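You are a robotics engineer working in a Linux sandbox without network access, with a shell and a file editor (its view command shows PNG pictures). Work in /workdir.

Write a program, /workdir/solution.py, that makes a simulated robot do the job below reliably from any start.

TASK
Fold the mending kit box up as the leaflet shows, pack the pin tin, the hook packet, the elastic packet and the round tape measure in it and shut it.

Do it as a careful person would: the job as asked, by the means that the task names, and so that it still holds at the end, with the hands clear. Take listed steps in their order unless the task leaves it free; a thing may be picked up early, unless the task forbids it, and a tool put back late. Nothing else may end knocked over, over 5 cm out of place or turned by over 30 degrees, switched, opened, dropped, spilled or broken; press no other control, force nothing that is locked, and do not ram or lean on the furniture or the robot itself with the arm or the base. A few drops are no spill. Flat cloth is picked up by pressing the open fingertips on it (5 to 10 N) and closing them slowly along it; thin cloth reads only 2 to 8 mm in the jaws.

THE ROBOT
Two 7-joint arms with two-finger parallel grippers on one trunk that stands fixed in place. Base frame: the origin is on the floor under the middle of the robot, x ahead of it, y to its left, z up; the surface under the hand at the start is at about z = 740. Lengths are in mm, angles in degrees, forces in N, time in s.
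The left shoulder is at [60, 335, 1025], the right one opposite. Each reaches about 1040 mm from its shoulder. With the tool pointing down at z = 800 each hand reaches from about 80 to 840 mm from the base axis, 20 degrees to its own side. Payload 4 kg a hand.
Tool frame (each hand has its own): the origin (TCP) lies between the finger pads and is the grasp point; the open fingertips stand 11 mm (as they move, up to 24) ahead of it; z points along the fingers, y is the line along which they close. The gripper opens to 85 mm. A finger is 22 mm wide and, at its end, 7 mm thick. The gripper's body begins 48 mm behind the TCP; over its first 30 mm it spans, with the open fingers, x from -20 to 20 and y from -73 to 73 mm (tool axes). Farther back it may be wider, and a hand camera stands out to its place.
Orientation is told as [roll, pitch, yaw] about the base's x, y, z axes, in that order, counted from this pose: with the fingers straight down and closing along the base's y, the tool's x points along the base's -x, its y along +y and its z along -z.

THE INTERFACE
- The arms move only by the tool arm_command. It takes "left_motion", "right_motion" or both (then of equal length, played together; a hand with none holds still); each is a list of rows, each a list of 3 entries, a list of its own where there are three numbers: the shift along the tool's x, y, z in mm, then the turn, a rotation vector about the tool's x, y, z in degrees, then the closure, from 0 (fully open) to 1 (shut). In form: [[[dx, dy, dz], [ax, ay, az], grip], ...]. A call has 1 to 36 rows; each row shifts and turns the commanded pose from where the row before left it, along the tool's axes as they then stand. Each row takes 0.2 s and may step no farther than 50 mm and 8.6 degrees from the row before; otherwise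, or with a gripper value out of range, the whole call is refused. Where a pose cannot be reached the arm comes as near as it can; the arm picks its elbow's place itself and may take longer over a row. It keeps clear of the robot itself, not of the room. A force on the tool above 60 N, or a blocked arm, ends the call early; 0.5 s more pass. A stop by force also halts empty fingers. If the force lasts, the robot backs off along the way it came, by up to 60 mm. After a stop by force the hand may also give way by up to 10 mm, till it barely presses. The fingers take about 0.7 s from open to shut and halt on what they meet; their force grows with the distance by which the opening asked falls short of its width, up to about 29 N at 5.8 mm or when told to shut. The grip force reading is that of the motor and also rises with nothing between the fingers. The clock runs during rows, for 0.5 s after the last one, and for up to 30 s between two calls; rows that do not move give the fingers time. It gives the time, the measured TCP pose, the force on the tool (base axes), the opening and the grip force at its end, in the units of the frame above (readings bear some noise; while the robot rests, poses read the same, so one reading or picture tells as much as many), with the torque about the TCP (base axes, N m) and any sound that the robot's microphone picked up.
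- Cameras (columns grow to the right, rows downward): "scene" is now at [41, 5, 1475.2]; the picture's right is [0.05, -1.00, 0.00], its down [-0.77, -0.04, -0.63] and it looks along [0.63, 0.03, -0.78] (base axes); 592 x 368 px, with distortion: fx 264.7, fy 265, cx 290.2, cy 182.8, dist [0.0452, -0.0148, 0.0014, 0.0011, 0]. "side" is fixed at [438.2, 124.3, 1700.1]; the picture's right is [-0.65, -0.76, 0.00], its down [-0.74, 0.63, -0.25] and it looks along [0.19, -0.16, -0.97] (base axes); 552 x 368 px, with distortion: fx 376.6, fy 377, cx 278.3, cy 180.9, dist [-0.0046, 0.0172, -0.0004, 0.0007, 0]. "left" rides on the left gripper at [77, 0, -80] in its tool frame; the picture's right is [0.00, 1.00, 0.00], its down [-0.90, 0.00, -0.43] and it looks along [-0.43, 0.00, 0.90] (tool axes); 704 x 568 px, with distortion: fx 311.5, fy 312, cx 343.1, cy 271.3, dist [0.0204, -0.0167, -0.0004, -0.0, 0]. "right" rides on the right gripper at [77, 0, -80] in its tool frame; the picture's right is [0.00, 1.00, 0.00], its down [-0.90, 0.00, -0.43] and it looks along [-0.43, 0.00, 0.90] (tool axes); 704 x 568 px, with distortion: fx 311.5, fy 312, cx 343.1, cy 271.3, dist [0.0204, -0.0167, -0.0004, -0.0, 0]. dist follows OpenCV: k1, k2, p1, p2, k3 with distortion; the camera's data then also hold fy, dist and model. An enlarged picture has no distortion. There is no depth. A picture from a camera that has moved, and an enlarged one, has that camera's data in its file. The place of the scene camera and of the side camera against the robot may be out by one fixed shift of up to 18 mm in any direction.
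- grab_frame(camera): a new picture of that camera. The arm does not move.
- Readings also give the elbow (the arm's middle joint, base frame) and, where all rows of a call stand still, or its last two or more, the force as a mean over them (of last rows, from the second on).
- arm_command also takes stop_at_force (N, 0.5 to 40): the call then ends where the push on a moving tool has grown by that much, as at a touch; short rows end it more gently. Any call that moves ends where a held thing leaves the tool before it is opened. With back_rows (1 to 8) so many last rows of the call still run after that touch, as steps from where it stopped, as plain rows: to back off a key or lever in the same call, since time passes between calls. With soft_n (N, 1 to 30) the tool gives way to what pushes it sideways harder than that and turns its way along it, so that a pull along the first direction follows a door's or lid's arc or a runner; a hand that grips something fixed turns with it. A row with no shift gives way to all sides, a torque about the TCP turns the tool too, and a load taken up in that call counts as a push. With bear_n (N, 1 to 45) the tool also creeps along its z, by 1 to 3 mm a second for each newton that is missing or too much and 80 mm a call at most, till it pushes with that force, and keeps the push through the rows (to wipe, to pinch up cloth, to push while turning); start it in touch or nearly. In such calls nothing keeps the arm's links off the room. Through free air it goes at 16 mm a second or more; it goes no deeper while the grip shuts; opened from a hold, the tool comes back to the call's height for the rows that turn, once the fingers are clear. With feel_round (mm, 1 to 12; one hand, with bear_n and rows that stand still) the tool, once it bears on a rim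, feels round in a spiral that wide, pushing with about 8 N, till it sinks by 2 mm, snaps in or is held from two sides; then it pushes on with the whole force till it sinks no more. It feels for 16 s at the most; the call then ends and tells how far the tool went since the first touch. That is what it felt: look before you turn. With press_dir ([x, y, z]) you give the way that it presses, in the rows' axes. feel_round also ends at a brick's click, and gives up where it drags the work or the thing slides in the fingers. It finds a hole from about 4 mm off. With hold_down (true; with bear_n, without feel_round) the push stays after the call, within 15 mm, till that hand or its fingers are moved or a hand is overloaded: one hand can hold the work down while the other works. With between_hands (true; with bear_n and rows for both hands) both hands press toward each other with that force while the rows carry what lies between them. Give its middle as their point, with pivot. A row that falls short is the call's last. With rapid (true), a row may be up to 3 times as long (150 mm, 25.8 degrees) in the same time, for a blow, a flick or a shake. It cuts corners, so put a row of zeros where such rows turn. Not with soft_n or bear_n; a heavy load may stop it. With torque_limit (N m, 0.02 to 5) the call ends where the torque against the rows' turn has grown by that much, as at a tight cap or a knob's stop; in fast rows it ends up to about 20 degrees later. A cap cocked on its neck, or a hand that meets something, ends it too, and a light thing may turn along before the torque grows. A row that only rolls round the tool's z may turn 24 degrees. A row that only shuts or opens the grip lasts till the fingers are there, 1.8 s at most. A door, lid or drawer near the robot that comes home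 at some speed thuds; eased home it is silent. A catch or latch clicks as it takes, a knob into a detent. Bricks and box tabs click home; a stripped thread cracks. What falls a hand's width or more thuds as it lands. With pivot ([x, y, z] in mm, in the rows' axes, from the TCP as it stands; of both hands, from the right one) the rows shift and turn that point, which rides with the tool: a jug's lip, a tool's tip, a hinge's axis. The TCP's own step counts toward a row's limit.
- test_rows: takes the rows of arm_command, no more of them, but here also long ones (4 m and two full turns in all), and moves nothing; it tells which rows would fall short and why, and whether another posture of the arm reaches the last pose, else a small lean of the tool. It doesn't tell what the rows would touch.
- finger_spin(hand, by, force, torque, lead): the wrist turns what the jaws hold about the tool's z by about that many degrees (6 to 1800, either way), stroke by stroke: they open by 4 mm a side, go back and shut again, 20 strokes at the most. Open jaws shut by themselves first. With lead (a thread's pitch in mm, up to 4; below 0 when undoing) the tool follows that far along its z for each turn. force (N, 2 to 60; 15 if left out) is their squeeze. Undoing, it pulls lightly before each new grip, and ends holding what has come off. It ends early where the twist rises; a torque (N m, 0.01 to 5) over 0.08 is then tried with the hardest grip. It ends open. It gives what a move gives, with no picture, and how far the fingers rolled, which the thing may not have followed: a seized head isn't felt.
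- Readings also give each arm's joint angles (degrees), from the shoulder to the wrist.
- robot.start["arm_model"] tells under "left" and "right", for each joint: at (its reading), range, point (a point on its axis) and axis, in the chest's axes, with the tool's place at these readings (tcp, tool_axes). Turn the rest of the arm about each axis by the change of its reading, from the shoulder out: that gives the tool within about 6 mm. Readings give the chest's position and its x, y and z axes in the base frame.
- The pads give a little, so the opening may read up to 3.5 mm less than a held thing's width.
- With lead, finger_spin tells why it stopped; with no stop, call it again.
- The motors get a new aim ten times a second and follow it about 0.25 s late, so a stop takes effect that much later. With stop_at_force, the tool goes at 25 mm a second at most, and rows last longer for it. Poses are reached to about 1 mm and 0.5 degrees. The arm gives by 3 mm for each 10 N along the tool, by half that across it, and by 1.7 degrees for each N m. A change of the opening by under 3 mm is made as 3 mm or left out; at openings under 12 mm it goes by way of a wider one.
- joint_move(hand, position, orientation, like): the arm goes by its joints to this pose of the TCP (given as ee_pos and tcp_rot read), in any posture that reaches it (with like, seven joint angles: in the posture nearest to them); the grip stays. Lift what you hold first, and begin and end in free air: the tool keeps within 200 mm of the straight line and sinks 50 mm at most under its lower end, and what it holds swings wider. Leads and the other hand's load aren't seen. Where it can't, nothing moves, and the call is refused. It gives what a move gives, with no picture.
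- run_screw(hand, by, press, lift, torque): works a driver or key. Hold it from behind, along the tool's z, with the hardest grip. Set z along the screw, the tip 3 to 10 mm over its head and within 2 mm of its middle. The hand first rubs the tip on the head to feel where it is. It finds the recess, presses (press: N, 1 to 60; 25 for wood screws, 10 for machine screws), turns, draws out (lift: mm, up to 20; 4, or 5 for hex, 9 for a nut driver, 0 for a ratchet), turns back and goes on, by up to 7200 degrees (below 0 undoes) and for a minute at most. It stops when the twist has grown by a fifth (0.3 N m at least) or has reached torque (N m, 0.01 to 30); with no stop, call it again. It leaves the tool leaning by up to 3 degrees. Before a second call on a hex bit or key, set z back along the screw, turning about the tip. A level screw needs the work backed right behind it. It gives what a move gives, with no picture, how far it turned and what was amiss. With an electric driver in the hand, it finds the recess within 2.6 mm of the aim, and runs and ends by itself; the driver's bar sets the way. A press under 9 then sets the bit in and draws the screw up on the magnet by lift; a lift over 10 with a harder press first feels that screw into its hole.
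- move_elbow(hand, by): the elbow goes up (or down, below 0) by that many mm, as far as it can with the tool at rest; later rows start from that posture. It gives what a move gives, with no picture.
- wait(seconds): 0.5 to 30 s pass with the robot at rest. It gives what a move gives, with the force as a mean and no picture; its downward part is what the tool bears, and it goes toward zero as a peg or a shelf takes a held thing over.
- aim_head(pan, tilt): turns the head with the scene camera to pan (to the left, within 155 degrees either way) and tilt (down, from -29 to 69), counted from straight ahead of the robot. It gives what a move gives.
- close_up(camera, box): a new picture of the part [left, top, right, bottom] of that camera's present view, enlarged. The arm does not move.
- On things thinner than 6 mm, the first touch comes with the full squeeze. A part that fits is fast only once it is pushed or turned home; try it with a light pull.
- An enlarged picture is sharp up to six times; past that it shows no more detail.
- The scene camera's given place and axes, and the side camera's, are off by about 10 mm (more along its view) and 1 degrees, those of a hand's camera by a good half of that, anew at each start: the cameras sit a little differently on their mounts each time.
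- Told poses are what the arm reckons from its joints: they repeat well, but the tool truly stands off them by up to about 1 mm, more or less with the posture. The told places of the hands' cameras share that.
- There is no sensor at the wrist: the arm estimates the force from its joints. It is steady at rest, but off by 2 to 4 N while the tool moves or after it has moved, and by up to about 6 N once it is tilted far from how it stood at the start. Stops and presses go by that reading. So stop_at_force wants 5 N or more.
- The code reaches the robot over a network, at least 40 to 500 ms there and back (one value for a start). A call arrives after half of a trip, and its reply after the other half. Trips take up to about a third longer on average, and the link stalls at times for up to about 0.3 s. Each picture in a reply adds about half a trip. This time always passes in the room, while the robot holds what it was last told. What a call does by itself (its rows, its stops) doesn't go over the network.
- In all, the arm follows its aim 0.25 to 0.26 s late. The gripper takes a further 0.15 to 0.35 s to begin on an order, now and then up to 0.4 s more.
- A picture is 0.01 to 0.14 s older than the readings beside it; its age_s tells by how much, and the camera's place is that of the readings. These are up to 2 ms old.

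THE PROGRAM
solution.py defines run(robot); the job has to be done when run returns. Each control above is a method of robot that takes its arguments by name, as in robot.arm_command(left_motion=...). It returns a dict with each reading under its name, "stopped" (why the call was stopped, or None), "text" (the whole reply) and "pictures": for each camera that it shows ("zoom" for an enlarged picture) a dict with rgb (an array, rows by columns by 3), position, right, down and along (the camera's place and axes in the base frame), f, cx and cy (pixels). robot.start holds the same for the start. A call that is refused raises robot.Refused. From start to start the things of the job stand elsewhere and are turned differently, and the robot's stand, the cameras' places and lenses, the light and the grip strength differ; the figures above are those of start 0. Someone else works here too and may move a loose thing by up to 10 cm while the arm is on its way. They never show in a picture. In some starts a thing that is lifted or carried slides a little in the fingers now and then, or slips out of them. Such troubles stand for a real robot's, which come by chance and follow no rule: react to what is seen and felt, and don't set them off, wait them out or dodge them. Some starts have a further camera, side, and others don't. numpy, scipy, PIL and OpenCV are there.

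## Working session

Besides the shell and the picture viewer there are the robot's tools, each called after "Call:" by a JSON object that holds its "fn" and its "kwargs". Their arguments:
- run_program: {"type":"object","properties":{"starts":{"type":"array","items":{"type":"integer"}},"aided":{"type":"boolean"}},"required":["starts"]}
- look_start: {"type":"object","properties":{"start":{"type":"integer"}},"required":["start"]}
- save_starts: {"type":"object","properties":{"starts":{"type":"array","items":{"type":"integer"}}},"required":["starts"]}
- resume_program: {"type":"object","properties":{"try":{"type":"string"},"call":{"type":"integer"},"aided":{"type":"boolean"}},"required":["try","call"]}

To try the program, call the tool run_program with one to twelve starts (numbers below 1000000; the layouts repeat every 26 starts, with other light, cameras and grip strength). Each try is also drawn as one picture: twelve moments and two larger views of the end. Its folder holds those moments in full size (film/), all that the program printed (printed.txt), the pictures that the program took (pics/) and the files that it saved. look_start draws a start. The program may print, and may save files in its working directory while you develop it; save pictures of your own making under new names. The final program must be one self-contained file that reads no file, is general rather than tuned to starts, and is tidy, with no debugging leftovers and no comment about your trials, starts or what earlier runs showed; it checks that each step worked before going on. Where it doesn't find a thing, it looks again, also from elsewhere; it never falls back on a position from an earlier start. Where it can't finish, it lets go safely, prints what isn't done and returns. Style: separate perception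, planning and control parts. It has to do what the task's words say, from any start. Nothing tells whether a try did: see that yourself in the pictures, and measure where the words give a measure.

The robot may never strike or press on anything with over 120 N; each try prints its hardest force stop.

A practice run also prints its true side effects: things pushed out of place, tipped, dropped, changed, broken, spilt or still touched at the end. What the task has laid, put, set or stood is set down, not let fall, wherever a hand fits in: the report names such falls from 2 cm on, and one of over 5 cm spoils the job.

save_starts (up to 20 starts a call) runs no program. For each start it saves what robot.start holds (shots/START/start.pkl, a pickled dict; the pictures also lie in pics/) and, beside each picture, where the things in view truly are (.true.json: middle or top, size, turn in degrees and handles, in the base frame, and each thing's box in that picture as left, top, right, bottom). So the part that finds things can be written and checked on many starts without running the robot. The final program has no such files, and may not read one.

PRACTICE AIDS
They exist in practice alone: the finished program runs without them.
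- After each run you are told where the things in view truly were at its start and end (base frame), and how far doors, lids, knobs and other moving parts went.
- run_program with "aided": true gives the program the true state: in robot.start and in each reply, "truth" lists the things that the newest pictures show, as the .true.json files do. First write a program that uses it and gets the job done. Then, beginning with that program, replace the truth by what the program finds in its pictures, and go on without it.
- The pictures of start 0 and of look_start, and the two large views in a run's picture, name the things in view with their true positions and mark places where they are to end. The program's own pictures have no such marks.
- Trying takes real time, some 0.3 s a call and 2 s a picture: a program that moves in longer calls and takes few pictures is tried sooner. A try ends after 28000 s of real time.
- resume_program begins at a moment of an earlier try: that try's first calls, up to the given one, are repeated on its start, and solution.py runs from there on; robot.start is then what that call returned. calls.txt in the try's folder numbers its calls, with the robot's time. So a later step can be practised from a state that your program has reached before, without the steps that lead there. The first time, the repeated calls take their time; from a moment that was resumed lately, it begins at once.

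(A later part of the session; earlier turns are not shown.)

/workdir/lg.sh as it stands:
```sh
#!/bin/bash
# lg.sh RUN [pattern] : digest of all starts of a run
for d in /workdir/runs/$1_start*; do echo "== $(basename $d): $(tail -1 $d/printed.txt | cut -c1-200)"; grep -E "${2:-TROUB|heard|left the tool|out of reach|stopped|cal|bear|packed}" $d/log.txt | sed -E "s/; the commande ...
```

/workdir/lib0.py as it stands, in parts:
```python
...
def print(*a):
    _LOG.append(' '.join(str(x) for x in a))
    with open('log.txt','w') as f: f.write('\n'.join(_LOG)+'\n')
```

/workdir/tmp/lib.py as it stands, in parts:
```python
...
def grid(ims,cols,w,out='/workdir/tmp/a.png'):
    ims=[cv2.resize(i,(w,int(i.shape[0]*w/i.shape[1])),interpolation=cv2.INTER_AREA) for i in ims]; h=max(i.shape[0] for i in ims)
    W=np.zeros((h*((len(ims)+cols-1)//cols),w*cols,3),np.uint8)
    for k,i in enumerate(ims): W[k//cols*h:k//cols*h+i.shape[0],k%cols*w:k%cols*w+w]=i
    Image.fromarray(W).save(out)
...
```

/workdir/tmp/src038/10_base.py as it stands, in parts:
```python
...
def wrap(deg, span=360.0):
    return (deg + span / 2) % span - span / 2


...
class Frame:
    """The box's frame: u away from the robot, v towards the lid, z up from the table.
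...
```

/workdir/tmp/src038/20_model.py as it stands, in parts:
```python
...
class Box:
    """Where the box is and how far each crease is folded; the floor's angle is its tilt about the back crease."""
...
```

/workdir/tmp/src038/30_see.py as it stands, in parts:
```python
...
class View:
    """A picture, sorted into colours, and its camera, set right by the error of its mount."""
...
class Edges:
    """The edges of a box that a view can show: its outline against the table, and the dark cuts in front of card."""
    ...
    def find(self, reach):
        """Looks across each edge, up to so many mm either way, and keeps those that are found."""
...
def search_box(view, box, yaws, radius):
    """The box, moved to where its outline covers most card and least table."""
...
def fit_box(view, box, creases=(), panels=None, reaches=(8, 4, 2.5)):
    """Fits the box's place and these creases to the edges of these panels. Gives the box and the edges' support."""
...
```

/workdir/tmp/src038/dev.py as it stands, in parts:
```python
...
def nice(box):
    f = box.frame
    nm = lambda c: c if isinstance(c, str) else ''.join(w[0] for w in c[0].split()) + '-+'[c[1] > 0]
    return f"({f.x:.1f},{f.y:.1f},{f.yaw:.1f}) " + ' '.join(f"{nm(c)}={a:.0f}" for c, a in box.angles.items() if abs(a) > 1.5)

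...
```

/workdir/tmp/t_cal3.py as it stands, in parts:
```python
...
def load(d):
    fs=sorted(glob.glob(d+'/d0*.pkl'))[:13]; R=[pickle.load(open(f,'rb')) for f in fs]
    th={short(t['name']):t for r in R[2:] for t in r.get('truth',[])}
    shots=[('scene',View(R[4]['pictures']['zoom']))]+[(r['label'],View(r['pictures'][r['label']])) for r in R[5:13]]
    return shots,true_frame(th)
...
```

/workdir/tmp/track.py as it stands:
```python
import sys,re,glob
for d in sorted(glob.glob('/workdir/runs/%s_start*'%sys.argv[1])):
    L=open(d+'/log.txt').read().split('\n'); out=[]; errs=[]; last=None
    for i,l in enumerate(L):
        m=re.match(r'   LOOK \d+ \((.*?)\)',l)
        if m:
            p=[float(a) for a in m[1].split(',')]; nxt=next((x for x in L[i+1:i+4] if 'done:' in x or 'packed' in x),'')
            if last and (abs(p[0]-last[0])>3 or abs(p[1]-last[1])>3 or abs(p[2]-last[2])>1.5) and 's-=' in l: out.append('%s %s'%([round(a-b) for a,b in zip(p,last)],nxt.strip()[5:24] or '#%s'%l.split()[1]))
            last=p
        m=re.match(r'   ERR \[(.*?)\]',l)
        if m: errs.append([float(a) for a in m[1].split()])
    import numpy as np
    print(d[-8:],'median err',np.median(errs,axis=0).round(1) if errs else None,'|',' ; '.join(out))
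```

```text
truly, at the start (base frame, mm): mending kit box middle [573.0, -63.0, 741.0], turned 31.0 degrees; pin tin middle [522.0, -297.0, 749.0], turned 115.0 degrees; mending kit box inside top [572.0, -61.0, 743.0], turned 31.0 degrees; hook packet middle [733.0, -288.0, 749.0], turned 138.0 degrees; elastic packet middle [473.0, 438.0, 749.0], turned -67.0 degrees; round tape measure middle [656.0, 226.0, 749.0], turned -57.0 degrees; mending kit box left front ear middle [530.0, -208.0, 741.0], turned to -0.0 degrees (shut 90.0, open 0.0); mending kit box left side middle [477.0, -120.0, 741.0], turned to 0.0 degrees (shut 90.0, open 0.0); mending kit box front wall middle [625.0, -150.0, 741.0], turned to -0.0 degrees (shut 90.0, open 0.0); mending kit box wall top middle [639.0, -174.0, 741.0], turned to -0.0 degrees (shut 90.0, open 0.0); mending kit box inner wall middle [653.0, -197.0, 741.0], turned to -0.0 degrees (shut 90.0, open 0.0); mending kit box left back ear middle [426.0, -34.0, 741.0], turned to 0.0 degrees (shut 90.0, open 0.0); mending kit box lid flap middle [424.0, 185.0, 741.0], turned to 0.0 degrees (shut 90.0, open 0.0); mending kit box right lid wing middle [556.0, 161.0, 741.0], turned to 0.0 degrees (shut 90.0, open 0.0); mending kit box back wall middle [520.0, 24.0, 741.0], turned to -0.0 degrees (shut 90.0, open 0.0); mending kit box lid middle [471.0, 106.0, 741.0], turned to -0.0 degrees (shut 90.0, open 0.0)
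truly, at the end (base frame, mm): mending kit box middle [545.0, -55.0, 741.0], turned 0.0 degrees; pin tin middle [510.0, -17.0, 752.0], turned 130.0 degrees; mending kit box inside top [545.0, -53.0, 743.0], turned 0.0 degrees; hook packet middle [506.0, -80.0, 752.0], turned 0.0 degrees; elastic packet middle [581.0, -80.0, 752.0], turned 0.0 degrees; round tape measure middle [577.0, -18.0, 752.0], turned -72.0 degrees; mending kit box left front ear middle [487.0, -128.0, 766.0], turned to 89.6 degrees (shut 90.0, open 0.0); mending kit box wall top middle [545.0, -128.0, 790.0], turned to 92.6 degrees (shut 90.0, open 0.0); mending kit box front wall middle [545.0, -132.0, 766.0], turned to 89.4 degrees (shut 90.0, open 0.0); mending kit box inner wall middle [545.0, -125.0, 766.0], turned to 86.6 degrees (shut 90.0, open 0.0)
truly, parts that move: mending kit box left front ear turns from 90 (shut) to 0 (open) degrees: -0 at the start, -77.7 to 153.9 on the way, 89.6 at the end; mending kit box left side turns from 90 (shut) to 0 (open) degrees: 0 at the start, 0 to 160.8 on the way, 89.9 at the end; mending kit box front wall turns from 90 (shut) to 0 (open) degrees: -0 at the start, -0 to 90.5 on the way, 89.4 at the end; mending kit box wall top turns from 90 (shut) to 0 (open) degrees: -0 at the start, -0.6 to 98.4 on the way, 92.6 at the end; mending kit box inner wall turns from 90 (shut) to 0 (open) degrees: -0 at the start, -0 to 109.8 on the way, 86.6 at the end; mending kit box left back ear turns from 90 (shut) to 0 (open) degrees: 0 at the start, -77.6 to 150.7 on the way, 89.4 at the end; mending kit box lid flap turns from 90 (shut) to 0 (open) degrees: 0 at the start, 0 to 103.1 on the way, 84.6 at the end; mending kit box right lid wing turns from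 90 (shut) to 0 (open) degrees: 0 at the start, 0 to 158.9 on the way, 91.7 at the end
The box is folded, packed and shut.

start 13: the program ran to its end; ended at 31 s after 19 calls; force stops 0; side effects: none; picture: runs/038_start13/film.png
truly, at the start (base frame, mm): mending kit box middle [617.0, -32.0, 741.0], turned -6.0 degrees; pin tin middle [652.0, -316.0, 749.0], turned 123.0 degrees; mending kit box inside top [617.0, -31.0, 743.0], turned -6.0 degrees; hook packet middle [566.0, -393.0, 749.0], turned 125.0 degrees; elastic packet middle [663.0, 450.0, 749.0], turned -4.0 degrees; round tape measure middle [564.0, 334.0, 749.0], turned -19.0 degrees; mending kit box left lid wing middle [538.0, 177.0, 741.0], turned to 0.0 degrees (shut 90.0, open 0.0); mending kit box left back ear middle [517.0, 79.0, 741.0], turned to 0.0 degrees (shut 90.0, open 0.0); mending kit box lid middle [638.0, 164.0, 741.0], turned to 0.0 degrees (shut 90.0, open 0.0); mending kit box lid flap middle [647.0, 255.0, 741.0], turned to 0.0 degrees (shut 90.0, open 0.0); mending kit box left front ear middle [496.0, -123.0, 741.0], turned to -0.0 degrees (shut 90.0, open 0.0); mending kit box inner wall middle [601.0, -188.0, 741.0], turned to 0.0 degrees (shut 90.0, open 0.0); mending kit box wall top middle [604.0, -161.0, 741.0], turned to -0.0 degrees (shut 90.0, open 0.0); mending kit box back wall middle [628.0, 68.0, 741.0], turned to -0.0 degrees (shut 90.0, open 0.0); mending kit box front wall middle [607.0, -133.0, 741.0], turned to -0.0 degrees (shut 90.0, open 0.0); mending kit box left side middle [507.0, -21.0, 741.0], turned to 0.0 degrees (shut 90.0, open 0.0)
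truly, at the end (base frame, mm): mending kit box middle [617.0, -32.0, 741.0], turned -6.0 degrees; pin tin middle [652.0, -316.0, 749.0], turned 123.0 degrees; mending kit box inside top [617.0, -31.0, 743.0], turned -6.0 degrees; hook packet middle [566.0, -393.0, 749.0], turned 125.0 degrees; elastic packet middle [663.0, 450.0, 749.0], turned -4.0 degrees; round tape measure middle [564.0, 334.0, 749.0], turned -19.0 degrees; mending kit box left lid wing middle [538.0, 177.0, 741.0], turned to 0.0 degrees (shut 90.0, open 0.0); mending kit box lid flap middle [647.0, 255.0, 741.0], turned to 0.0 degrees (shut 90.0, open 0.0); mending kit box inner wall middle [601.0, -188.0, 741.0], turned to 0.0 degrees (shut 90.0, open 0.0)
truly, parts that move: mending kit box left lid wing turns from 90 (shut) to 0 (open) degrees: 0 at the start, 0 to 0 on the way, 0 at the end; mending kit box left back ear turns from 90 (shut) to 0 (open) degrees: 0 at the start, 0 to 0 on the way, 0 at the end; mending kit box lid turns from 90 (shut) to 0 (open) degrees: 0 at the start, 0 to 0 on the way, 0 at the end; mending kit box lid flap turns from 90 (shut) to 0 (open) degrees: 0 at the start, 0 to 0 on the way, 0 at the end; mending kit box left front ear turns from 90 (shut) to 0 (open) degrees: -0 at the start, -0 to -0 on the way, -0 at the end; mending kit box inner wall turns from 90 (shut) to 0 (open) degrees: 0 at the start, 0 to 0 on the way, 0 at the end; mending kit box wall top turns from 90 (shut) to 0 (open) degrees: -0 at the start, -0 to -0 on the way, -0 at the end; mending kit box back wall turns from 90 (shut) to 0 (open) degrees: -0 at the start, -0 to -0 on the way, -0 at the end
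Stopped: the blank is not to be seen. Not done: laying the blank ready; folding up the sides; folding in the front ears; raising the front wall; locking the inner wall; folding in the back ears; raising the back wall; folding the lid's wings and flap; packing the pin tin; packing the hook packet; packing the elastic packet; packing the tape measure; checking the contents; shutting the lid.

start 14: the program ran to its end; ended at 996 s after 409 calls; force stops 0; side effects: none; picture: runs/038_start14/film.png
truly, at the start (base frame, mm): mending kit box middle [621.0, 58.0, 741.0], turned 166.0 degrees; pin tin middle [609.0, -307.0, 749.0], turned 61.0 degrees; mending kit box inside top [620.0, 56.0, 743.0], turned 166.0 degrees; hook packet middle [735.0, -240.0, 749.0], turned 128.0 degrees; elastic packet middle [791.0, 282.0, 749.0], turned -34.0 degrees; round tape measure middle [644.0, 375.0, 749.0], turned -56.0 degrees; mending kit box right front ear middle [537.0, 184.0, 741.0], turned to -0.0 degrees (shut 90.0, open 0.0); mending kit box lid flap middle [552.0, -223.0, 741.0], turned to 0.0 degrees (shut 90.0, open 0.0); mending kit box right side middle [513.0, 84.0, 741.0], turned to -0.0 degrees (shut 90.0, open 0.0); mending kit box inner wall middle [658.0, 210.0, 741.0], turned to 0.0 degrees (shut 90.0, open 0.0); mending kit box wall top middle [651.0, 183.0, 741.0], turned to -0.0 degrees (shut 90.0, open 0.0); mending kit box right lid wing middle [475.0, -113.0, 741.0], turned to 0.0 degrees (shut 90.0, open 0.0); mending kit box front wall middle [645.0, 156.0, 741.0], turned to -0.0 degrees (shut 90.0, open 0.0); mending kit box lid middle [574.0, -134.0, 741.0], turned to -0.0 degrees (shut 90.0, open 0.0); mending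 kit box left lid wing middle [671.0, -161.0, 741.0], turned to 0.0 degrees (shut 90.0, open 0.0); mending kit box back wall middle [596.0, -41.0, 741.0], turned to -0.0 degrees (shut 90.0, open 0.0)
truly, at the end (base frame, mm): mending kit box middle [577.0, 54.0, 741.0], turned 178.0 degrees; mending kit box inside top [577.0, 53.0, 743.0], turned 178.0 degrees; hook packet middle [539.0, 80.0, 752.0], turned -2.0 degrees; elastic packet middle [613.0, 78.0, 752.0], turned -2.0 degrees; round tape measure middle [607.0, 17.0, 752.0], turned -73.0 degrees; mending kit box right front ear middle [522.0, 130.0, 766.0], turned to 89.6 degrees (shut 90.0, open 0.0); mending kit box wall top middle [579.0, 128.0, 790.0], turned to 93.0 degrees (shut 90.0, open 0.0)
truly, parts that move: mending kit box right front ear turns from 90 (shut) to 0 (open) degrees: -0 at the start, -76.7 to 154 on the way, 89.6 at the end; mending kit box lid flap turns from 90 (shut) to 0 (open) degrees: 0 at the start, 0 to 103.8 on the way, 84.6 at the end; mending kit box right side turns from 90 (shut) to 0 (open) degrees: -0 at the start, -0 to 160.4 on the way, 89.9 at the end; mending kit box inner wall turns from 90 (shut) to 0 (open) degrees: 0 at the start, 0 to 99 on the way, 86.1 at the end; mending kit box wall top turns from 90 (shut) to 0 (open) degrees: -0 at the start, -0.1 to 98.4 on the way, 93 at the end; mending kit box right lid wing turns from 90 (shut) to 0 (open) degrees: 0 at the start, -0.1 to 156.7 on the way, 91.6 at the end; mending kit box front wall turns from 90 (shut) to 0 (open) degrees: -0 at the start, -0 to 90.5 on the way, 89.4 at the end; mending kit box lid turns from 90 (shut) to 0 (open) degrees: -0 at the start, -0.5 to 95 on the way, 95 at the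 end
The box is folded, packed and shut.

start 18: the program ran to its end; ended at 816 s after 422 calls; force stops 0; side effects: none; picture: runs/038_start18/film.png
truly, at the start (base frame, mm): mending kit box middle [604.0, 21.0, 741.0], turned 34.0 degrees; pin tin middle [554.0, -251.0, 749.0], turned -57.0 degrees; mending kit box inside top [603.0, 23.0, 743.0], turned 34.0 degrees; hook packet middle [737.0, -201.0, 749.0], turned -72.0 degrees; elastic packet middle [629.0, 371.0, 749.0], turned 154.0 degrees; round tape measure middle [525.0, 374.0, 749.0], turned 179.0 degrees; mending kit box lid middle [495.0, 185.0, 741.0], turned to -0.0 degrees (shut 90.0, open 0.0); mending kit box lid flap middle [444.0, 262.0, 741.0], turned to 0.0 degrees (shut 90.0, open 0.0); mending kit box right lid wing middle [577.0, 244.0, 741.0], turned to 0.0 degrees (shut 90.0, open 0.0); mending kit box left lid wing middle [409.0, 132.0, 741.0], turned to 0.0 degrees (shut 90.0, open 0.0); mending kit box back wall middle [548.0, 105.0, 741.0], turned to -0.0 degrees (shut 90.0, open 0.0); mending kit box right back ear middle [641.0, 166.0, 741.0], turned to 0.0 degrees (shut 90.0, open 0.0); mending kit box left back ear middle [456.0, 44.0, 741.0], turned to 0.0 degrees (shut 90.0, open 0.0); mending kit box left side middle [511.0, -40.0, 741.0], turned to 0.0 degrees (shut 90.0, open 0.0); mending kit box left front ear middle [568.0, -126.0, 741.0], turned to -0.0 degrees (shut 90.0, open 0.0); mending kit box right side middle [697.0, 83.0, 741.0], turned to -0.0 degrees (shut 90.0, open 0.0)
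truly, at the end (base frame, mm): mending kit box middle [544.0, -53.0, 741.0], turned 0.0 degrees; pin tin middle [508.0, -17.0, 752.0], turned -40.0 degrees; mending kit box inside top [544.0, -51.0, 743.0], turned 0.0 degrees; hook packet middle [504.0, -79.0, 752.0], turned -180.0 degrees; round tape measure middle [574.0, -17.0, 752.0], turned 163.0 degrees; mending kit box left front ear middle [486.0, -126.0, 766.0], turned to 89.6 degrees (shut 90.0, open 0.0); mending kit box wall top middle [543.0, -127.0, 790.0], turned to 92.7 degrees (shut 90.0, open 0.0); mending kit box front wall middle [543.0, -130.0, 766.0], turned to 89.4 degrees (shut 90.0, open 0.0); mending kit box inner wall middle [543.0, -123.0, 766.0], turned to 86.5 degrees (shut 90.0, open 0.0)
truly, parts that move: mending kit box lid turns from 90 (shut) to 0 (open) degrees: -0 at the start, -0.5 to 95 on the way, 95 at the end; mending kit box lid flap turns from 90 (shut) to 0 (open) degrees: 0 at the start, 0 to 101.9 on the way, 84.6 at the end; mending kit box right lid wing turns from 90 (shut) to 0 (open) degrees: 0 at the start, 0 to 160.1 on the way, 92 at the end; mending kit box left lid wing turns from 90 (shut) to 0 (open) degrees: 0 at the start, 0 to 157.3 on the way, 90.6 at the end; mending kit box back wall turns from 90 (shut) to 0 (open) degrees: -0 at the start, -1.3 to 90.5 on the way, 87.6 at the end; mending kit box right back ear turns from 90 (shut) to 0 (open) degrees: 0 at the start, -78 to 150.1 on the way, 89.4 at the end; mending kit box left back ear turns from 90 (shut) to 0 (open) degrees: 0 at the start, -77.2 to 151.2 on the way, 89.4 at the end; mending kit box left side turns from 90 (shut) to 0 (open) degrees: 0 at the start, 0 to 160.7 on the way,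 89.9 at the end
The box is folded, packed and shut.

start 31: the program ran to its end; ended at 802 s after 383 calls; force stops 0; side effects: none; picture: runs/038_start31/film.png
truly, at the start (base frame, mm): mending kit box middle [637.0, -14.0, 741.0], turned -5.0 degrees; pin tin middle [602.0, -258.0, 749.0], turned -34.0 degrees; mending kit box inside top [637.0, -12.0, 743.0], turned -5.0 degrees; hook packet middle [667.0, -460.0, 749.0], turned -80.0 degrees; elastic packet middle [668.0, 456.0, 749.0], turned 99.0 degrees; round tape measure middle [865.0, 251.0, 749.0], turned -25.0 degrees; mending kit box left lid wing middle [555.0, 195.0, 741.0], turned to 0.0 degrees (shut 90.0, open 0.0); mending kit box left back ear middle [536.0, 96.0, 741.0], turned to 0.0 degrees (shut 90.0, open 0.0); mending kit box left front ear middle [517.0, -106.0, 741.0], turned to -0.0 degrees (shut 90.0, open 0.0); mending kit box lid middle [655.0, 182.0, 741.0], turned to 0.0 degrees (shut 90.0, open 0.0); mending kit box inner wall middle [623.0, -170.0, 741.0], turned to 0.0 degrees (shut 90.0, open 0.0); mending kit box lid flap middle [664.0, 273.0, 741.0], turned to 0.0 degrees (shut 90.0, open 0.0); mending kit box wall top middle [625.0, -143.0, 741.0], turned to -0.0 degrees (shut 90.0, open 0.0); mending kit box back wall middle [646.0, 87.0, 741.0], turned to -0.0 degrees (shut 90.0, open 0.0); mending kit box front wall middle [628.0, -115.0, 741.0], turned to -0.0 degrees (shut 90.0, open 0.0); mending kit box left side middle [526.0, -4.0, 741.0], turned to 0.0 degrees (shut 90.0, open 0.0)
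truly, at the end (base frame, mm): mending kit box middle [552.0, -52.0, 741.0], turned -1.0 degrees; mending kit box inside top [552.0, -51.0, 743.0], turned -1.0 degrees; hook packet middle [513.0, -77.0, 752.0], turned 179.0 degrees; elastic packet middle [586.0, -78.0, 752.0], turned 179.0 degrees; round tape measure middle [585.0, -16.0, 752.0], turned -41.0 degrees; mending kit box left front ear middle [493.0, -124.0, 766.0], turned to 89.6 degrees (shut 90.0, open 0.0); mending kit box wall top middle [550.0, -126.0, 790.0], turned to 90.6 degrees (shut 90.0, open 0.0); mending kit box front wall middle [550.0, -129.0, 766.0], turned to 89.4 degrees (shut 90.0, open 0.0)
truly, parts that move: mending kit box left lid wing turns from 90 (shut) to 0 (open) degrees: 0 at the start, 0 to 158.8 on the way, 91.6 at the end; mending kit box left back ear turns from 90 (shut) to 0 (open) degrees: 0 at the start, -78 to 151.1 on the way, 89.4 at the end; mending kit box left front ear turns from 90 (shut) to 0 (open) degrees: -0 at the start, -78 to 154.3 on the way, 89.6 at the end; mending kit box lid turns from 90 (shut) to 0 (open) degrees: 0 at the start, -0.5 to 95 on the way, 95 at the end; mending kit box inner wall turns from 90 (shut) to 0 (open) degrees: 0 at the start, 0 to 108.5 on the way, 88.6 at the end; mending kit box lid flap turns from 90 (shut) to 0 (open) degrees: 0 at the start, 0 to 102.9 on the way, 84.6 at the end; mending kit box wall top turns from 90 (shut) to 0 (open) degrees: -0 at the start, -0.1 to 98.4 on the way, 90.6 at the end; mending kit box back wall turns from 90 (shut) to 0 (open) degrees: -0 at the start, -0.9 to 90.5 on the way, 87.6 at the end
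The box is folded, packed and shut.

start 33: the program ran to its end; ended at 848 s after 427 calls; force stops 0; side effects: none; picture: runs/038_start33/film.png
truly, at the start (base frame, mm): mending kit box middle [589.0, 69.0, 741.0], turned -142.0 degrees; pin tin middle [776.0, -447.0, 749.0], turned -173.0 degrees; mending kit box inside top [591.0, 68.0, 743.0], turned -142.0 degrees; hook packet middle [852.0, -282.0, 749.0], turned 168.0 degrees; elastic packet middle [501.0, 393.0, 749.0], turned 150.0 degrees; round tape measure middle [785.0, 262.0, 749.0], turned 60.0 degrees; mending kit box inner wall middle [492.0, 192.0, 741.0], turned to 0.0 degrees (shut 90.0, open 0.0); mending kit box wall top middle [509.0, 171.0, 741.0], turned to -0.0 degrees (shut 90.0, open 0.0); mending kit box front wall middle [527.0, 149.0, 741.0], turned to -0.0 degrees (shut 90.0, open 0.0); mending kit box left front ear middle [613.0, 218.0, 741.0], turned to -0.0 degrees (shut 90.0, open 0.0); mending kit box right front ear middle [439.0, 81.0, 741.0], turned to -0.0 degrees (shut 90.0, open 0.0); mending kit box left side middle [677.0, 138.0, 741.0], turned to 0.0 degrees (shut 90.0, open 0.0); mending kit box right side middle [502.0, 0.0, 741.0], turned to 0.0 degrees (shut 90.0, open 0.0); mending kit box right back ear middle [565.0, -79.0, 741.0], turned to 0.0 degrees (shut 90.0, open 0.0); mending kit box back wall middle [652.0, -10.0, 741.0], turned to -0.0 degrees (shut 90.0, open 0.0); mending kit box left back ear middle [739.0, 59.0, 741.0], turned to 0.0 degrees (shut 90.0, open 0.0)
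truly, at the end (base frame, mm): mending kit box middle [549.0, 43.0, 741.0], turned -179.0 degrees; pin tin middle [516.0, 4.0, 752.0], turned -157.0 degrees; mending kit box inside top [549.0, 41.0, 743.0], turned -179.0 degrees; hook packet middle [510.0, 66.0, 752.0], turned 1.0 degrees; elastic packet middle [586.0, 69.0, 752.0], turned -179.0 degrees; round tape measure middle [582.0, 7.0, 752.0], turned 46.0 degrees; mending kit box right front ear middle [490.0, 115.0, 766.0], turned to 89.6 degrees (shut 90.0, open 0.0); mending kit box wall top middle [548.0, 116.0, 790.0], turned to 91.7 degrees (shut 90.0, open 0.0)
truly, parts that move: mending kit box inner wall turns from 90 (shut) to 0 (open) degrees: 0 at the start, 0 to 99.3 on the way, 87.4 at the end; mending kit box wall top turns from 90 (shut) to 0 (open) degrees: -0 at the start, -0.2 to 98.3 on the way, 91.7 at the end; mending kit box front wall turns from 90 (shut) to 0 (open) degrees: -0 at the start, -0 to 90.6 on the way, 89.4 at the end; mending kit box left front ear turns from 90 (shut) to 0 (open) degrees: -0 at the start, -78.4 to 152.5 on the way, 89.6 at the end; mending kit box right front ear turns from 90 (shut) to 0 (open) degrees: -0 at the start, -77.5 to 153.9 on the way, 89.6 at the end; mending kit box left side turns from 90 (shut) to 0 (open) degrees: 0 at the start, 0 to 160.9 on the way, 90 at the end; mending kit box right side turns from 90 (shut) to 0 (open) degrees: 0 at the start, 0 to 160.7 on the way, 90.1 at the end; mending kit box right back ear turns from 90 (shut) to 0 (open) degrees: 0 at the start, -77.5 to 150.7 on the way, 89.4 at the end
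The box is folded, packed and shut.
```

```bash
cd /workdir
cat > tmp/t_f.py <<'EOF'
exec(open('/workdir/tmp/lib.py').read())
ims=[]
pal={'table':(0,160,140),'card':(220,170,110),'shaded card':(150,100,50),'grey':(200,200,200),'wood':(120,40,0),'cane':(200,200,0),'pin tin':(255,0,0),'hook packet':(0,0,255),'elastic packet':(0,255,0),'tape measure':(255,128,0)}
def lab(v):
    o=np.zeros(v.red.shape+(3,),np.uint8)
    for n,c in pal.items(): o[v.mask[n]>0.5]=c
    return o
if __name__=='__main__':
  for s in (1,4,13,6):
    fs=sorted(glob.glob('runs/038_start%d/d*.pkl'%s)); f=fs[1] if s!=6 else fs[-1]
    r=pickle.load(open(f,'rb')); v=View(r['pictures']['zoom']); print(s,f,v.picture['rgb'].shape)
    ims+=[v.picture['rgb'],lab(v)]
  grid(ims,2,700)
EOF
python3 tmp/t_f.py; tail -22 runs/038_start6/log.txt | cut -c1-180
```

```text
1 runs/038_start1/d002_zoom.pkl (373, 592, 3)
4 runs/038_start4/d002_zoom.pkl (373, 592, 3)
13 runs/038_start13/d002_zoom.pkl (373, 592, 3)
6 runs/038_start6/d030_zoom.pkl (373, 592, 3)
t149 l [528,180,769] e[4.6,-0.7,6.6] F[3,-4,11] w0 r [525,-249,769] e[5.5,-3.8,6.7] F[4,-5,12] w0  
t150 l [528,180,769] e[-0.2,0.2,0.3] F[-2,-1,2] w0 r [525,-250,769] e[-0.2,-0.6,0.5] F[1,0,2] w0  
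t152 l [528,230,828] e[-0.3,0.2,-0.3] F[-2,-2,0] w0 r [526,-300,829] e[0.2,-1.1,0.4] F[1,0,-2] w0  
   LOOK 25 (536.6,-107.5,-1.2) 
   ERR [0.8 0.3 0. ] {}
t154 l [543,173,839] e[0.1,0.1,-0.3] F[-2,-2,-1] w0 r [534,-254,839] e[0.7,-0.7,-0.5] F[0,0,-1] w0  
t155 l [542,173,777] e[-0.5,-0.1,-0.5] F[-2,-1,0] w0 r [534,-254,777] e[0.3,-1.3,-0.5] F[1,0,2] w0  
t157 l [542,173,769] e[-0.0,0.2,6.4] F[-5,0,13] w0 r [534,-254,769] e[0.4,-1.0,6.7] F[-5,-3,16] w0  
t160 l [425,241,769] e[5.2,-0.3,6.6] F[4,-3,13] w0 r [439,-188,769] e[6.4,-3.8,6.4] F[6,-6,14] w0  
t161 l [424,242,769] e[-0.6,0.2,0.2] F[-2,-1,-1] w0 r [439,-188,769] e[0.0,-0.1,0.5] F[-2,-1,2] w0  
t163 l [423,291,829] e[-1.3,-0.2,0.4] F[-1,-1,-1] w0 r [439,-239,829] e[0.4,-0.7,0.7] F[-1,1,0] w0  
   LOOK 26 (443.0,-46.0,1.5) 
   ERR [ 0.1 -0.4  0.1] {}
t166 l [441,22,854] e[-0.1,1.0,-0.7] F[-2,-2,0] w0  
t168 l [442,21,778] e[0.8,-0.1,0.7] F[-2,-1,-2] w0  
t170 l [442,22,768] e[0.7,0.1,6.7] F[-4,0,12] w0  
t171 l [442,22,767] e[1.9,0.3,22.7] F[-7,6,48] w0  
t172 l [442,22,768] e[4.1,-1.6,18.1] F[-2,0,38] w0  
   TROUBLE the box is not to be seen
t177 l [439,22,839] e[-2.5,0.2,-18.6] F[-2,-2,-1] w0  
t179 r [439,-239,919] e[-0.5,-0.3,0.0] F[0,-1,1] w0  
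t184 l [397,467,1001] e[-3.0,-2.6,-9.0] F[-1,-1,-1] w85 r [400,-470,1010] e[0.2,0.1,-0.2] F[1,-1,1] w85  
```

View /workdir/tmp/a.png

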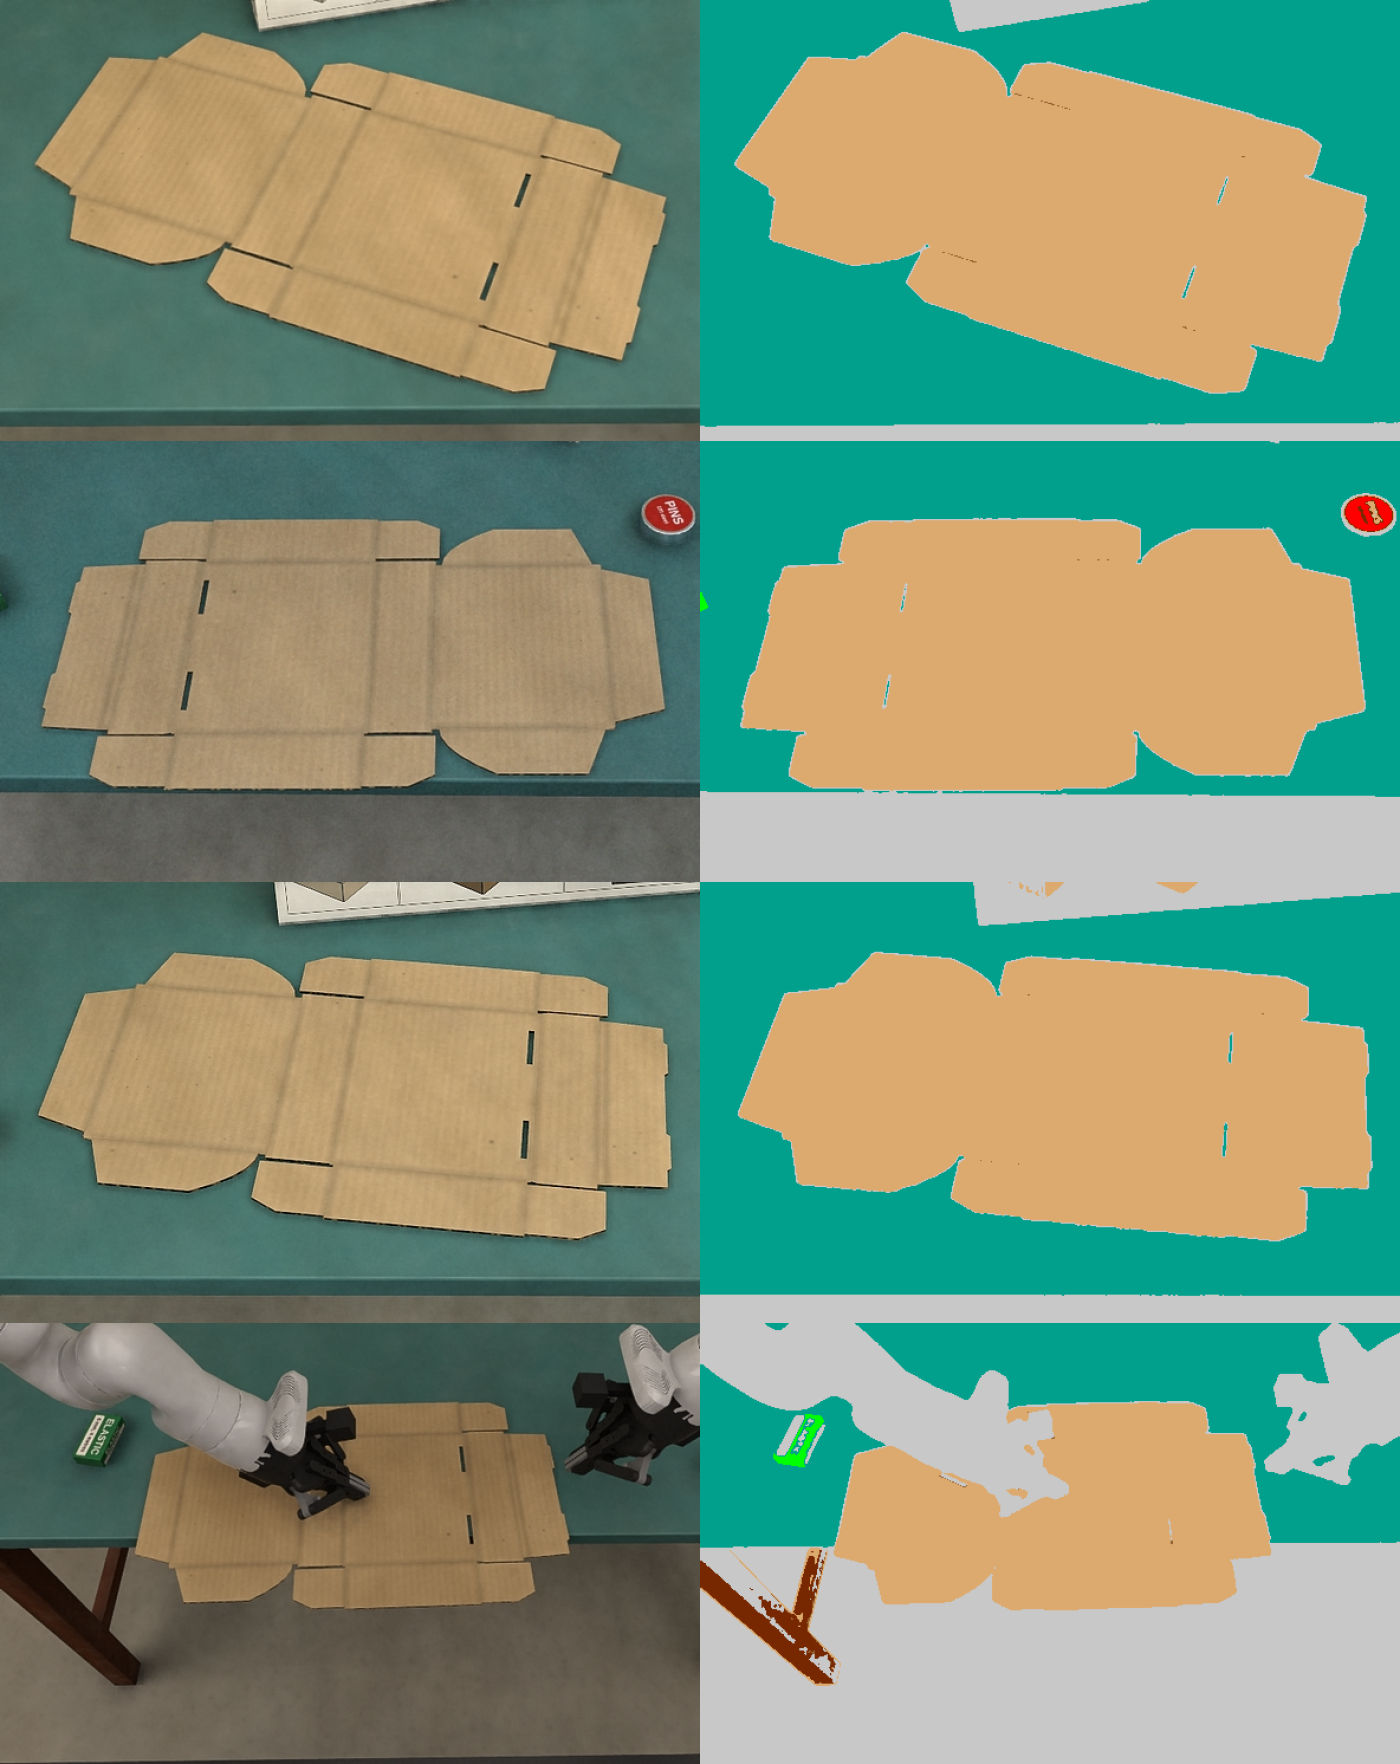

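```bash
cd /workdir && cat > tmp/t_f2.py <<'EOF'
exec(open('/workdir/tmp/lib.py').read())
for d in sorted(glob.glob('runs/03[68]_start*')):
    fs=sorted(glob.glob(d+'/d*.pkl')); ov=View(pickle.load(open(fs[0],'rb'))['pictures']['scene']); v=View(pickle.load(open(fs[1],'rb'))['pictures']['zoom'])
    f = search_box(ov, Box(Frame(600, 0, 0, 1, 740)), np.arange(-180, 180, 4), 300).frame
    box = Box(Frame(f.x, f.y, wrap(f.yaw, 180), 1 if abs(f.yaw) < 90 else -1, 740))
    b,s=fit_box(v,box,reaches=(15,8,5)); e=Edges(v,b)
    print(d[5:],nice(box),nice(b),'support4 %.0f'%s,'sup12 %.0f'%e.find(12).support,len(e.uv))
EOF
python3 tmp/t_f2.py; grep -h bearings runs/038_start*/log.txt; ./lg.sh 038 "TROUB|out of reach|stopped|cal |bear" 150; python3 tmp/track.py 038
```

```text
036_start0 (604.0,-20.0,20.0)  (602.7,-22.4,17.4)  support4 200 sup12 238 336
036_start12 (560.0,56.0,12.0)  (564.8,56.0,11.5)  support4 36 sup12 218 336
036_start15 (624.0,-140.0,8.0)  (625.7,-139.5,9.0)  support4 305 sup12 315 335
036_start16 (612.0,-72.0,12.0)  (609.1,-71.1,10.4)  support4 200 sup12 296 336
036_start2 (476.0,176.0,12.0)  (477.9,175.2,11.4)  support4 269 sup12 282 332
036_start9 (652.0,-92.0,8.0)  (652.7,-91.8,8.5)  support4 227 sup12 263 334
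038_start1 (648.0,-56.0,-20.0)  (646.6,-42.8,-21.0)  support4 -37 sup12 109 335
038_start10 (556.0,-60.0,20.0)  (557.5,-58.9,21.6)  support4 210 sup12 220 320
038_start11 (584.0,-48.0,32.0)  (583.3,-49.0,31.8)  support4 200 sup12 218 315
038_start13 (644.0,0.0,-8.0)  (641.3,7.5,-6.6)  support4 3 sup12 179 335
038_start14 (604.0,56.0,-16.0)  (603.2,57.4,-14.1)  support4 158 sup12 234 336
038_start18 (628.0,36.0,36.0)  (628.7,30.4,33.5)  support4 137 sup12 194 332
038_start3 (548.0,-40.0,-16.0)  (547.9,-41.0,-16.5)  support4 234 sup12 263 336
038_start31 (656.0,-20.0,-4.0)  (654.0,-18.9,-5.1)  support4 250 sup12 259 336
038_start33 (576.0,44.0,40.0)  (570.2,42.8,38.6)  support4 78 sup12 210 315
038_start4 (596.0,152.0,0.0)  (601.1,156.9,0.4)  support4 -16 sup12 95 335
038_start6 (616.0,-132.0,-4.0)  (616.0,-133.4,-3.4)  support4 240 sup12 262 334
038_start8 (636.0,-12.0,-28.0)  (635.8,-13.1,-26.0)  support4 253 sup12 252 336
   bearings 739.8 392.0 732.0
   bearings 739.8 392.0 760.0
   bearings 740.5 493.0 836.0
   bearings 740.4 441.0 792.0
   bearings 739.6 342.0 808.0
   bearings 739.6 442.0 808.0
   bearings 740.3 441.0 892.0
   bearings 740.2 393.0 524.0
   bearings 739.8 441.0 904.0
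== 038_start1: Stopped: the blank is not to be seen. Not done: laying the blank ready; folding up the sides; folding in the front ears; raising the front wall; locking the inner wall; folding in the back ears; raisi
   TROUBLE the blank is not to be seen
== 038_start10: The box is folded, packed and shut.
t15 r [564,-48,769] e[1.1,0.0,30.1] F[-1,1,0] w0 stopped in row 11 (right hand): the force on the tool changed by as much as was asked
   cal [242, 99, 110, 134, 160, 105, 116, 99, 141]
   bearings 739.8 392.0 732.0
t694 r [452,-312,795] e[-9.8,-245.0,-35.3] F[0,0,-1] w33 stopped in row 12 (right hand): the held thing left the tool
t824 r [501,-149,818] e[1.0,12.9,-3.0] F[1,3,-2] w0 stopped in row 4 (left hand): the held thing left the tool
== 038_start11: The box is folded, packed and shut.
t16 r [587,-39,769] e[0.4,-0.8,30.0] F[1,-1,3] w0 stopped in row 11 (right hand): the force on the tool changed by as much as was asked
   cal [241, 73, 113, 128, 150, 117, 176, 128, 126]
   bearings 739.8 392.0 760.0
t784 r [544,-150,818] e[-0.1,14.7,-3.3] F[3,1,2] w0 stopped in row 4 (left hand): the held thing left the tool
== 038_start13: Stopped: the blank is not to be seen. Not done: laying the blank ready; folding up the sides; folding in the front ears; raising the front wall; locking the inner wall; folding in the back ears; raisi
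   TROUBLE the blank is not to be seen
== 038_start14: The box is folded, packed and shut.
t18 l [611,48,770] e[0.6,0.6,30.8] F[2,1,0] w0 stopped in row 11 (left hand): the force on the tool changed by as much as was asked
   cal [248, 105, 93, 99, 168, 79, 53, 92, 156]
   bearings 740.5 493.0 836.0
t468 l [574,109,768] e[-0.0,-0.4,-0.6] F[0,2,0] w30 stopped in row 4 (left hand): the held thing left the tool
t476 l [574,119,769] e[0.2,0.4,0.2] F[1,1,-2] w14 stopped in row 4 (left hand): the held thing left the tool
t952 l [582,154,818] e[0.0,-10.0,-4.4] F[2,-1,-2] w0 stopped in row 4 (right hand): the held thing left the tool
== 038_start18: The box is folded, packed and shut.
t16 r [631,43,770] e[0.8,1.4,30.6] F[-2,-2,1] w0 stopped in row 10 (right hand): the force on the tool changed by as much as was asked
   cal [232, 72, 97, 117, 143, 119, 139, 120, 122]
   bearings 740.4 441.0 792.0
t387 r [548,-104,782] e[1.8,0.4,13.3] F[-4,-1,3] w39 stopped in row 17 (right hand): the held thing left the tool
t782 l [542,-8,792] e[-0.1,0.6,3.1] F[-1,-2,1] w80 stopped in row 3 (left hand): the held thing left the tool
== 038_start3: The box is folded, packed and shut.
t26 r [562,-38,769] e[1.2,-1.0,29.9] F[-1,0,1] w0 stopped in row 11 (right hand): the force on the tool changed by as much as was asked
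   cal [284, 111, 174, 134, 128, 123, 129, 125, 164]
   bearings 739.6 342.0 808.0
t410 r [536,-104,790] e[0.4,-0.4,22.2] F[-2,0,1] w38 stopped in row 14 (right hand): the held thing left the tool
t812 r [534,-143,817] e[0.2,14.6,-4.4] F[-1,2,-1] w0 stopped in row 4 (left hand): the held thing left the tool
== 038_start31: The box is folded, packed and shut.
t15 r [661,-13,769] e[0.4,-0.2,30.3] F[-1,1,3] w0 stopped in row 10 (right hand): the force on the tool changed by as much as was asked
   cal [284, 127, 126, 134, 171, 110, 119, 125, 138]
   bearings 739.6 442.0 808.0
t351 r [552,-102,784] e[1.9,0.8,16.7] F[-2,0,2] w38 stopped in row 16 (right hand): the held thing left the tool
t762 r [549,-147,818] e[-0.7,14.9,-3.8] F[-1,2,2] w0 stopped in row 4 (left hand): the held thing left the tool
== 038_start33: The box is folded, packed and shut.
t16 l [584,43,770] e[-0.1,-1.1,30.5] F[-2,-2,1] w0 stopped in row 10 (left hand): the force on the tool changed by as much as was asked
   cal [270, 61, 90, 158, 174, 116, 110, 145, 177]
   bearings 740.3 441.0 892.0
t408 l [550,102,770] e[1.1,-0.6,1.9] F[0,-1,-2] w39 stopped in row 18 (left hand): the held thing left the tool
t412 l [550,108,768] e[0.5,0.5,-0.1] F[0,-1,-3] w31 stopped in row 4 (left hand): the held thing left the tool
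t419 l [548,116,769] e[-0.7,-0.3,-0.2] F[-1,-1,-4] w14 stopped in row 4 (left hand): the held thing left the tool
== 038_start4: Stopped: the blank is not to be seen. Not done: laying the blank ready; folding up the sides; folding in the front ears; raising the front wall; locking the inner wall; folding in the back ears; raisi
   TROUBLE the blank is not to be seen
== 038_start6: Stopped: the box is not to be seen. Not done: folding up the sides; folding in the front ears; raising the front wall; locking the inner wall; folding in the back ears; raising the back wall; folding 
t18 r [626,-125,769] e[-0.3,1.3,30.4] F[-1,-1,2] w0 stopped in row 10 (right hand): the force on the tool changed by as much as was asked
   cal [290, 91, 121, 127, 150, 125, 122, 146, 176]
   bearings 740.2 393.0 524.0
   TROUBLE the box is not to be seen
== 038_start8: The box is folded, packed and shut.
t26 l [638,-24,769] e[-0.3,0.3,30.1] F[-2,0,2] w0 stopped in row 10 (left hand): the force on the tool changed by as much as was asked
   cal [279, 132, 174, 127, 145, 85, 120, 134, 175]
   bearings 739.8 441.0 904.0
t418 l [550,111,790] e[1.6,0.9,21.6] F[-4,0,-1] w38 stopped in row 15 (left hand): the held thing left the tool
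t423 l [548,115,767] e[-0.3,1.3,-1.0] F[-3,-2,0] w31 stopped in row 4 (left hand): the held thing left the tool
t831 l [545,149,817] e[-0.2,-14.0,-4.6] F[-3,-3,1] w0 stopped in row 4 (right hand): the held thing left the tool
8_start1 median err None | 
_start10 median err [-0.9  0.3  0. ] | [0, -3, 0] d hook packet [-40. ; [0, -3, -1] d elastic packet [  ; [0, -4, 0]  the lid's flap doe
_start11 median err [-0.4  0.  -0.3] | [0, -4, 0]  the lid's flap doe
_start13 median err None | 
_start14 median err [ 0.4  0.5 -0.2] | [1, 4, 1] d elastic packet [  ; [-1, 5, 0]  the lid's flap doe
_start18 median err [-1.6 -0.6  0. ] | [-1, -4, 0]  the lid's flap doe
8_start3 median err [-0.9  0.   0. ] | [0, -4, 0]  the lid's flap doe
_start31 median err [-0.8 -0.6 -0. ] | [0, -3, 0] d hook packet [-39. ; [1, -3, 0] d elastic packet [  ; [-1, -5, 0]  the lid's flap doe
_start33 median err [-0.6 -0.3  0.1] | [-2, -5, -2]  a back ear does no ; [0, 4, 0]  the lid's flap doe
8_start4 median err None | 
8_start6 median err [0.6 0.4 0.1] | 
8_start8 median err [-1.6  0.   0.3] | [-3, 2, 2]  a front ear does n ; [-1, 4, 0]  the lid's flap doe
```

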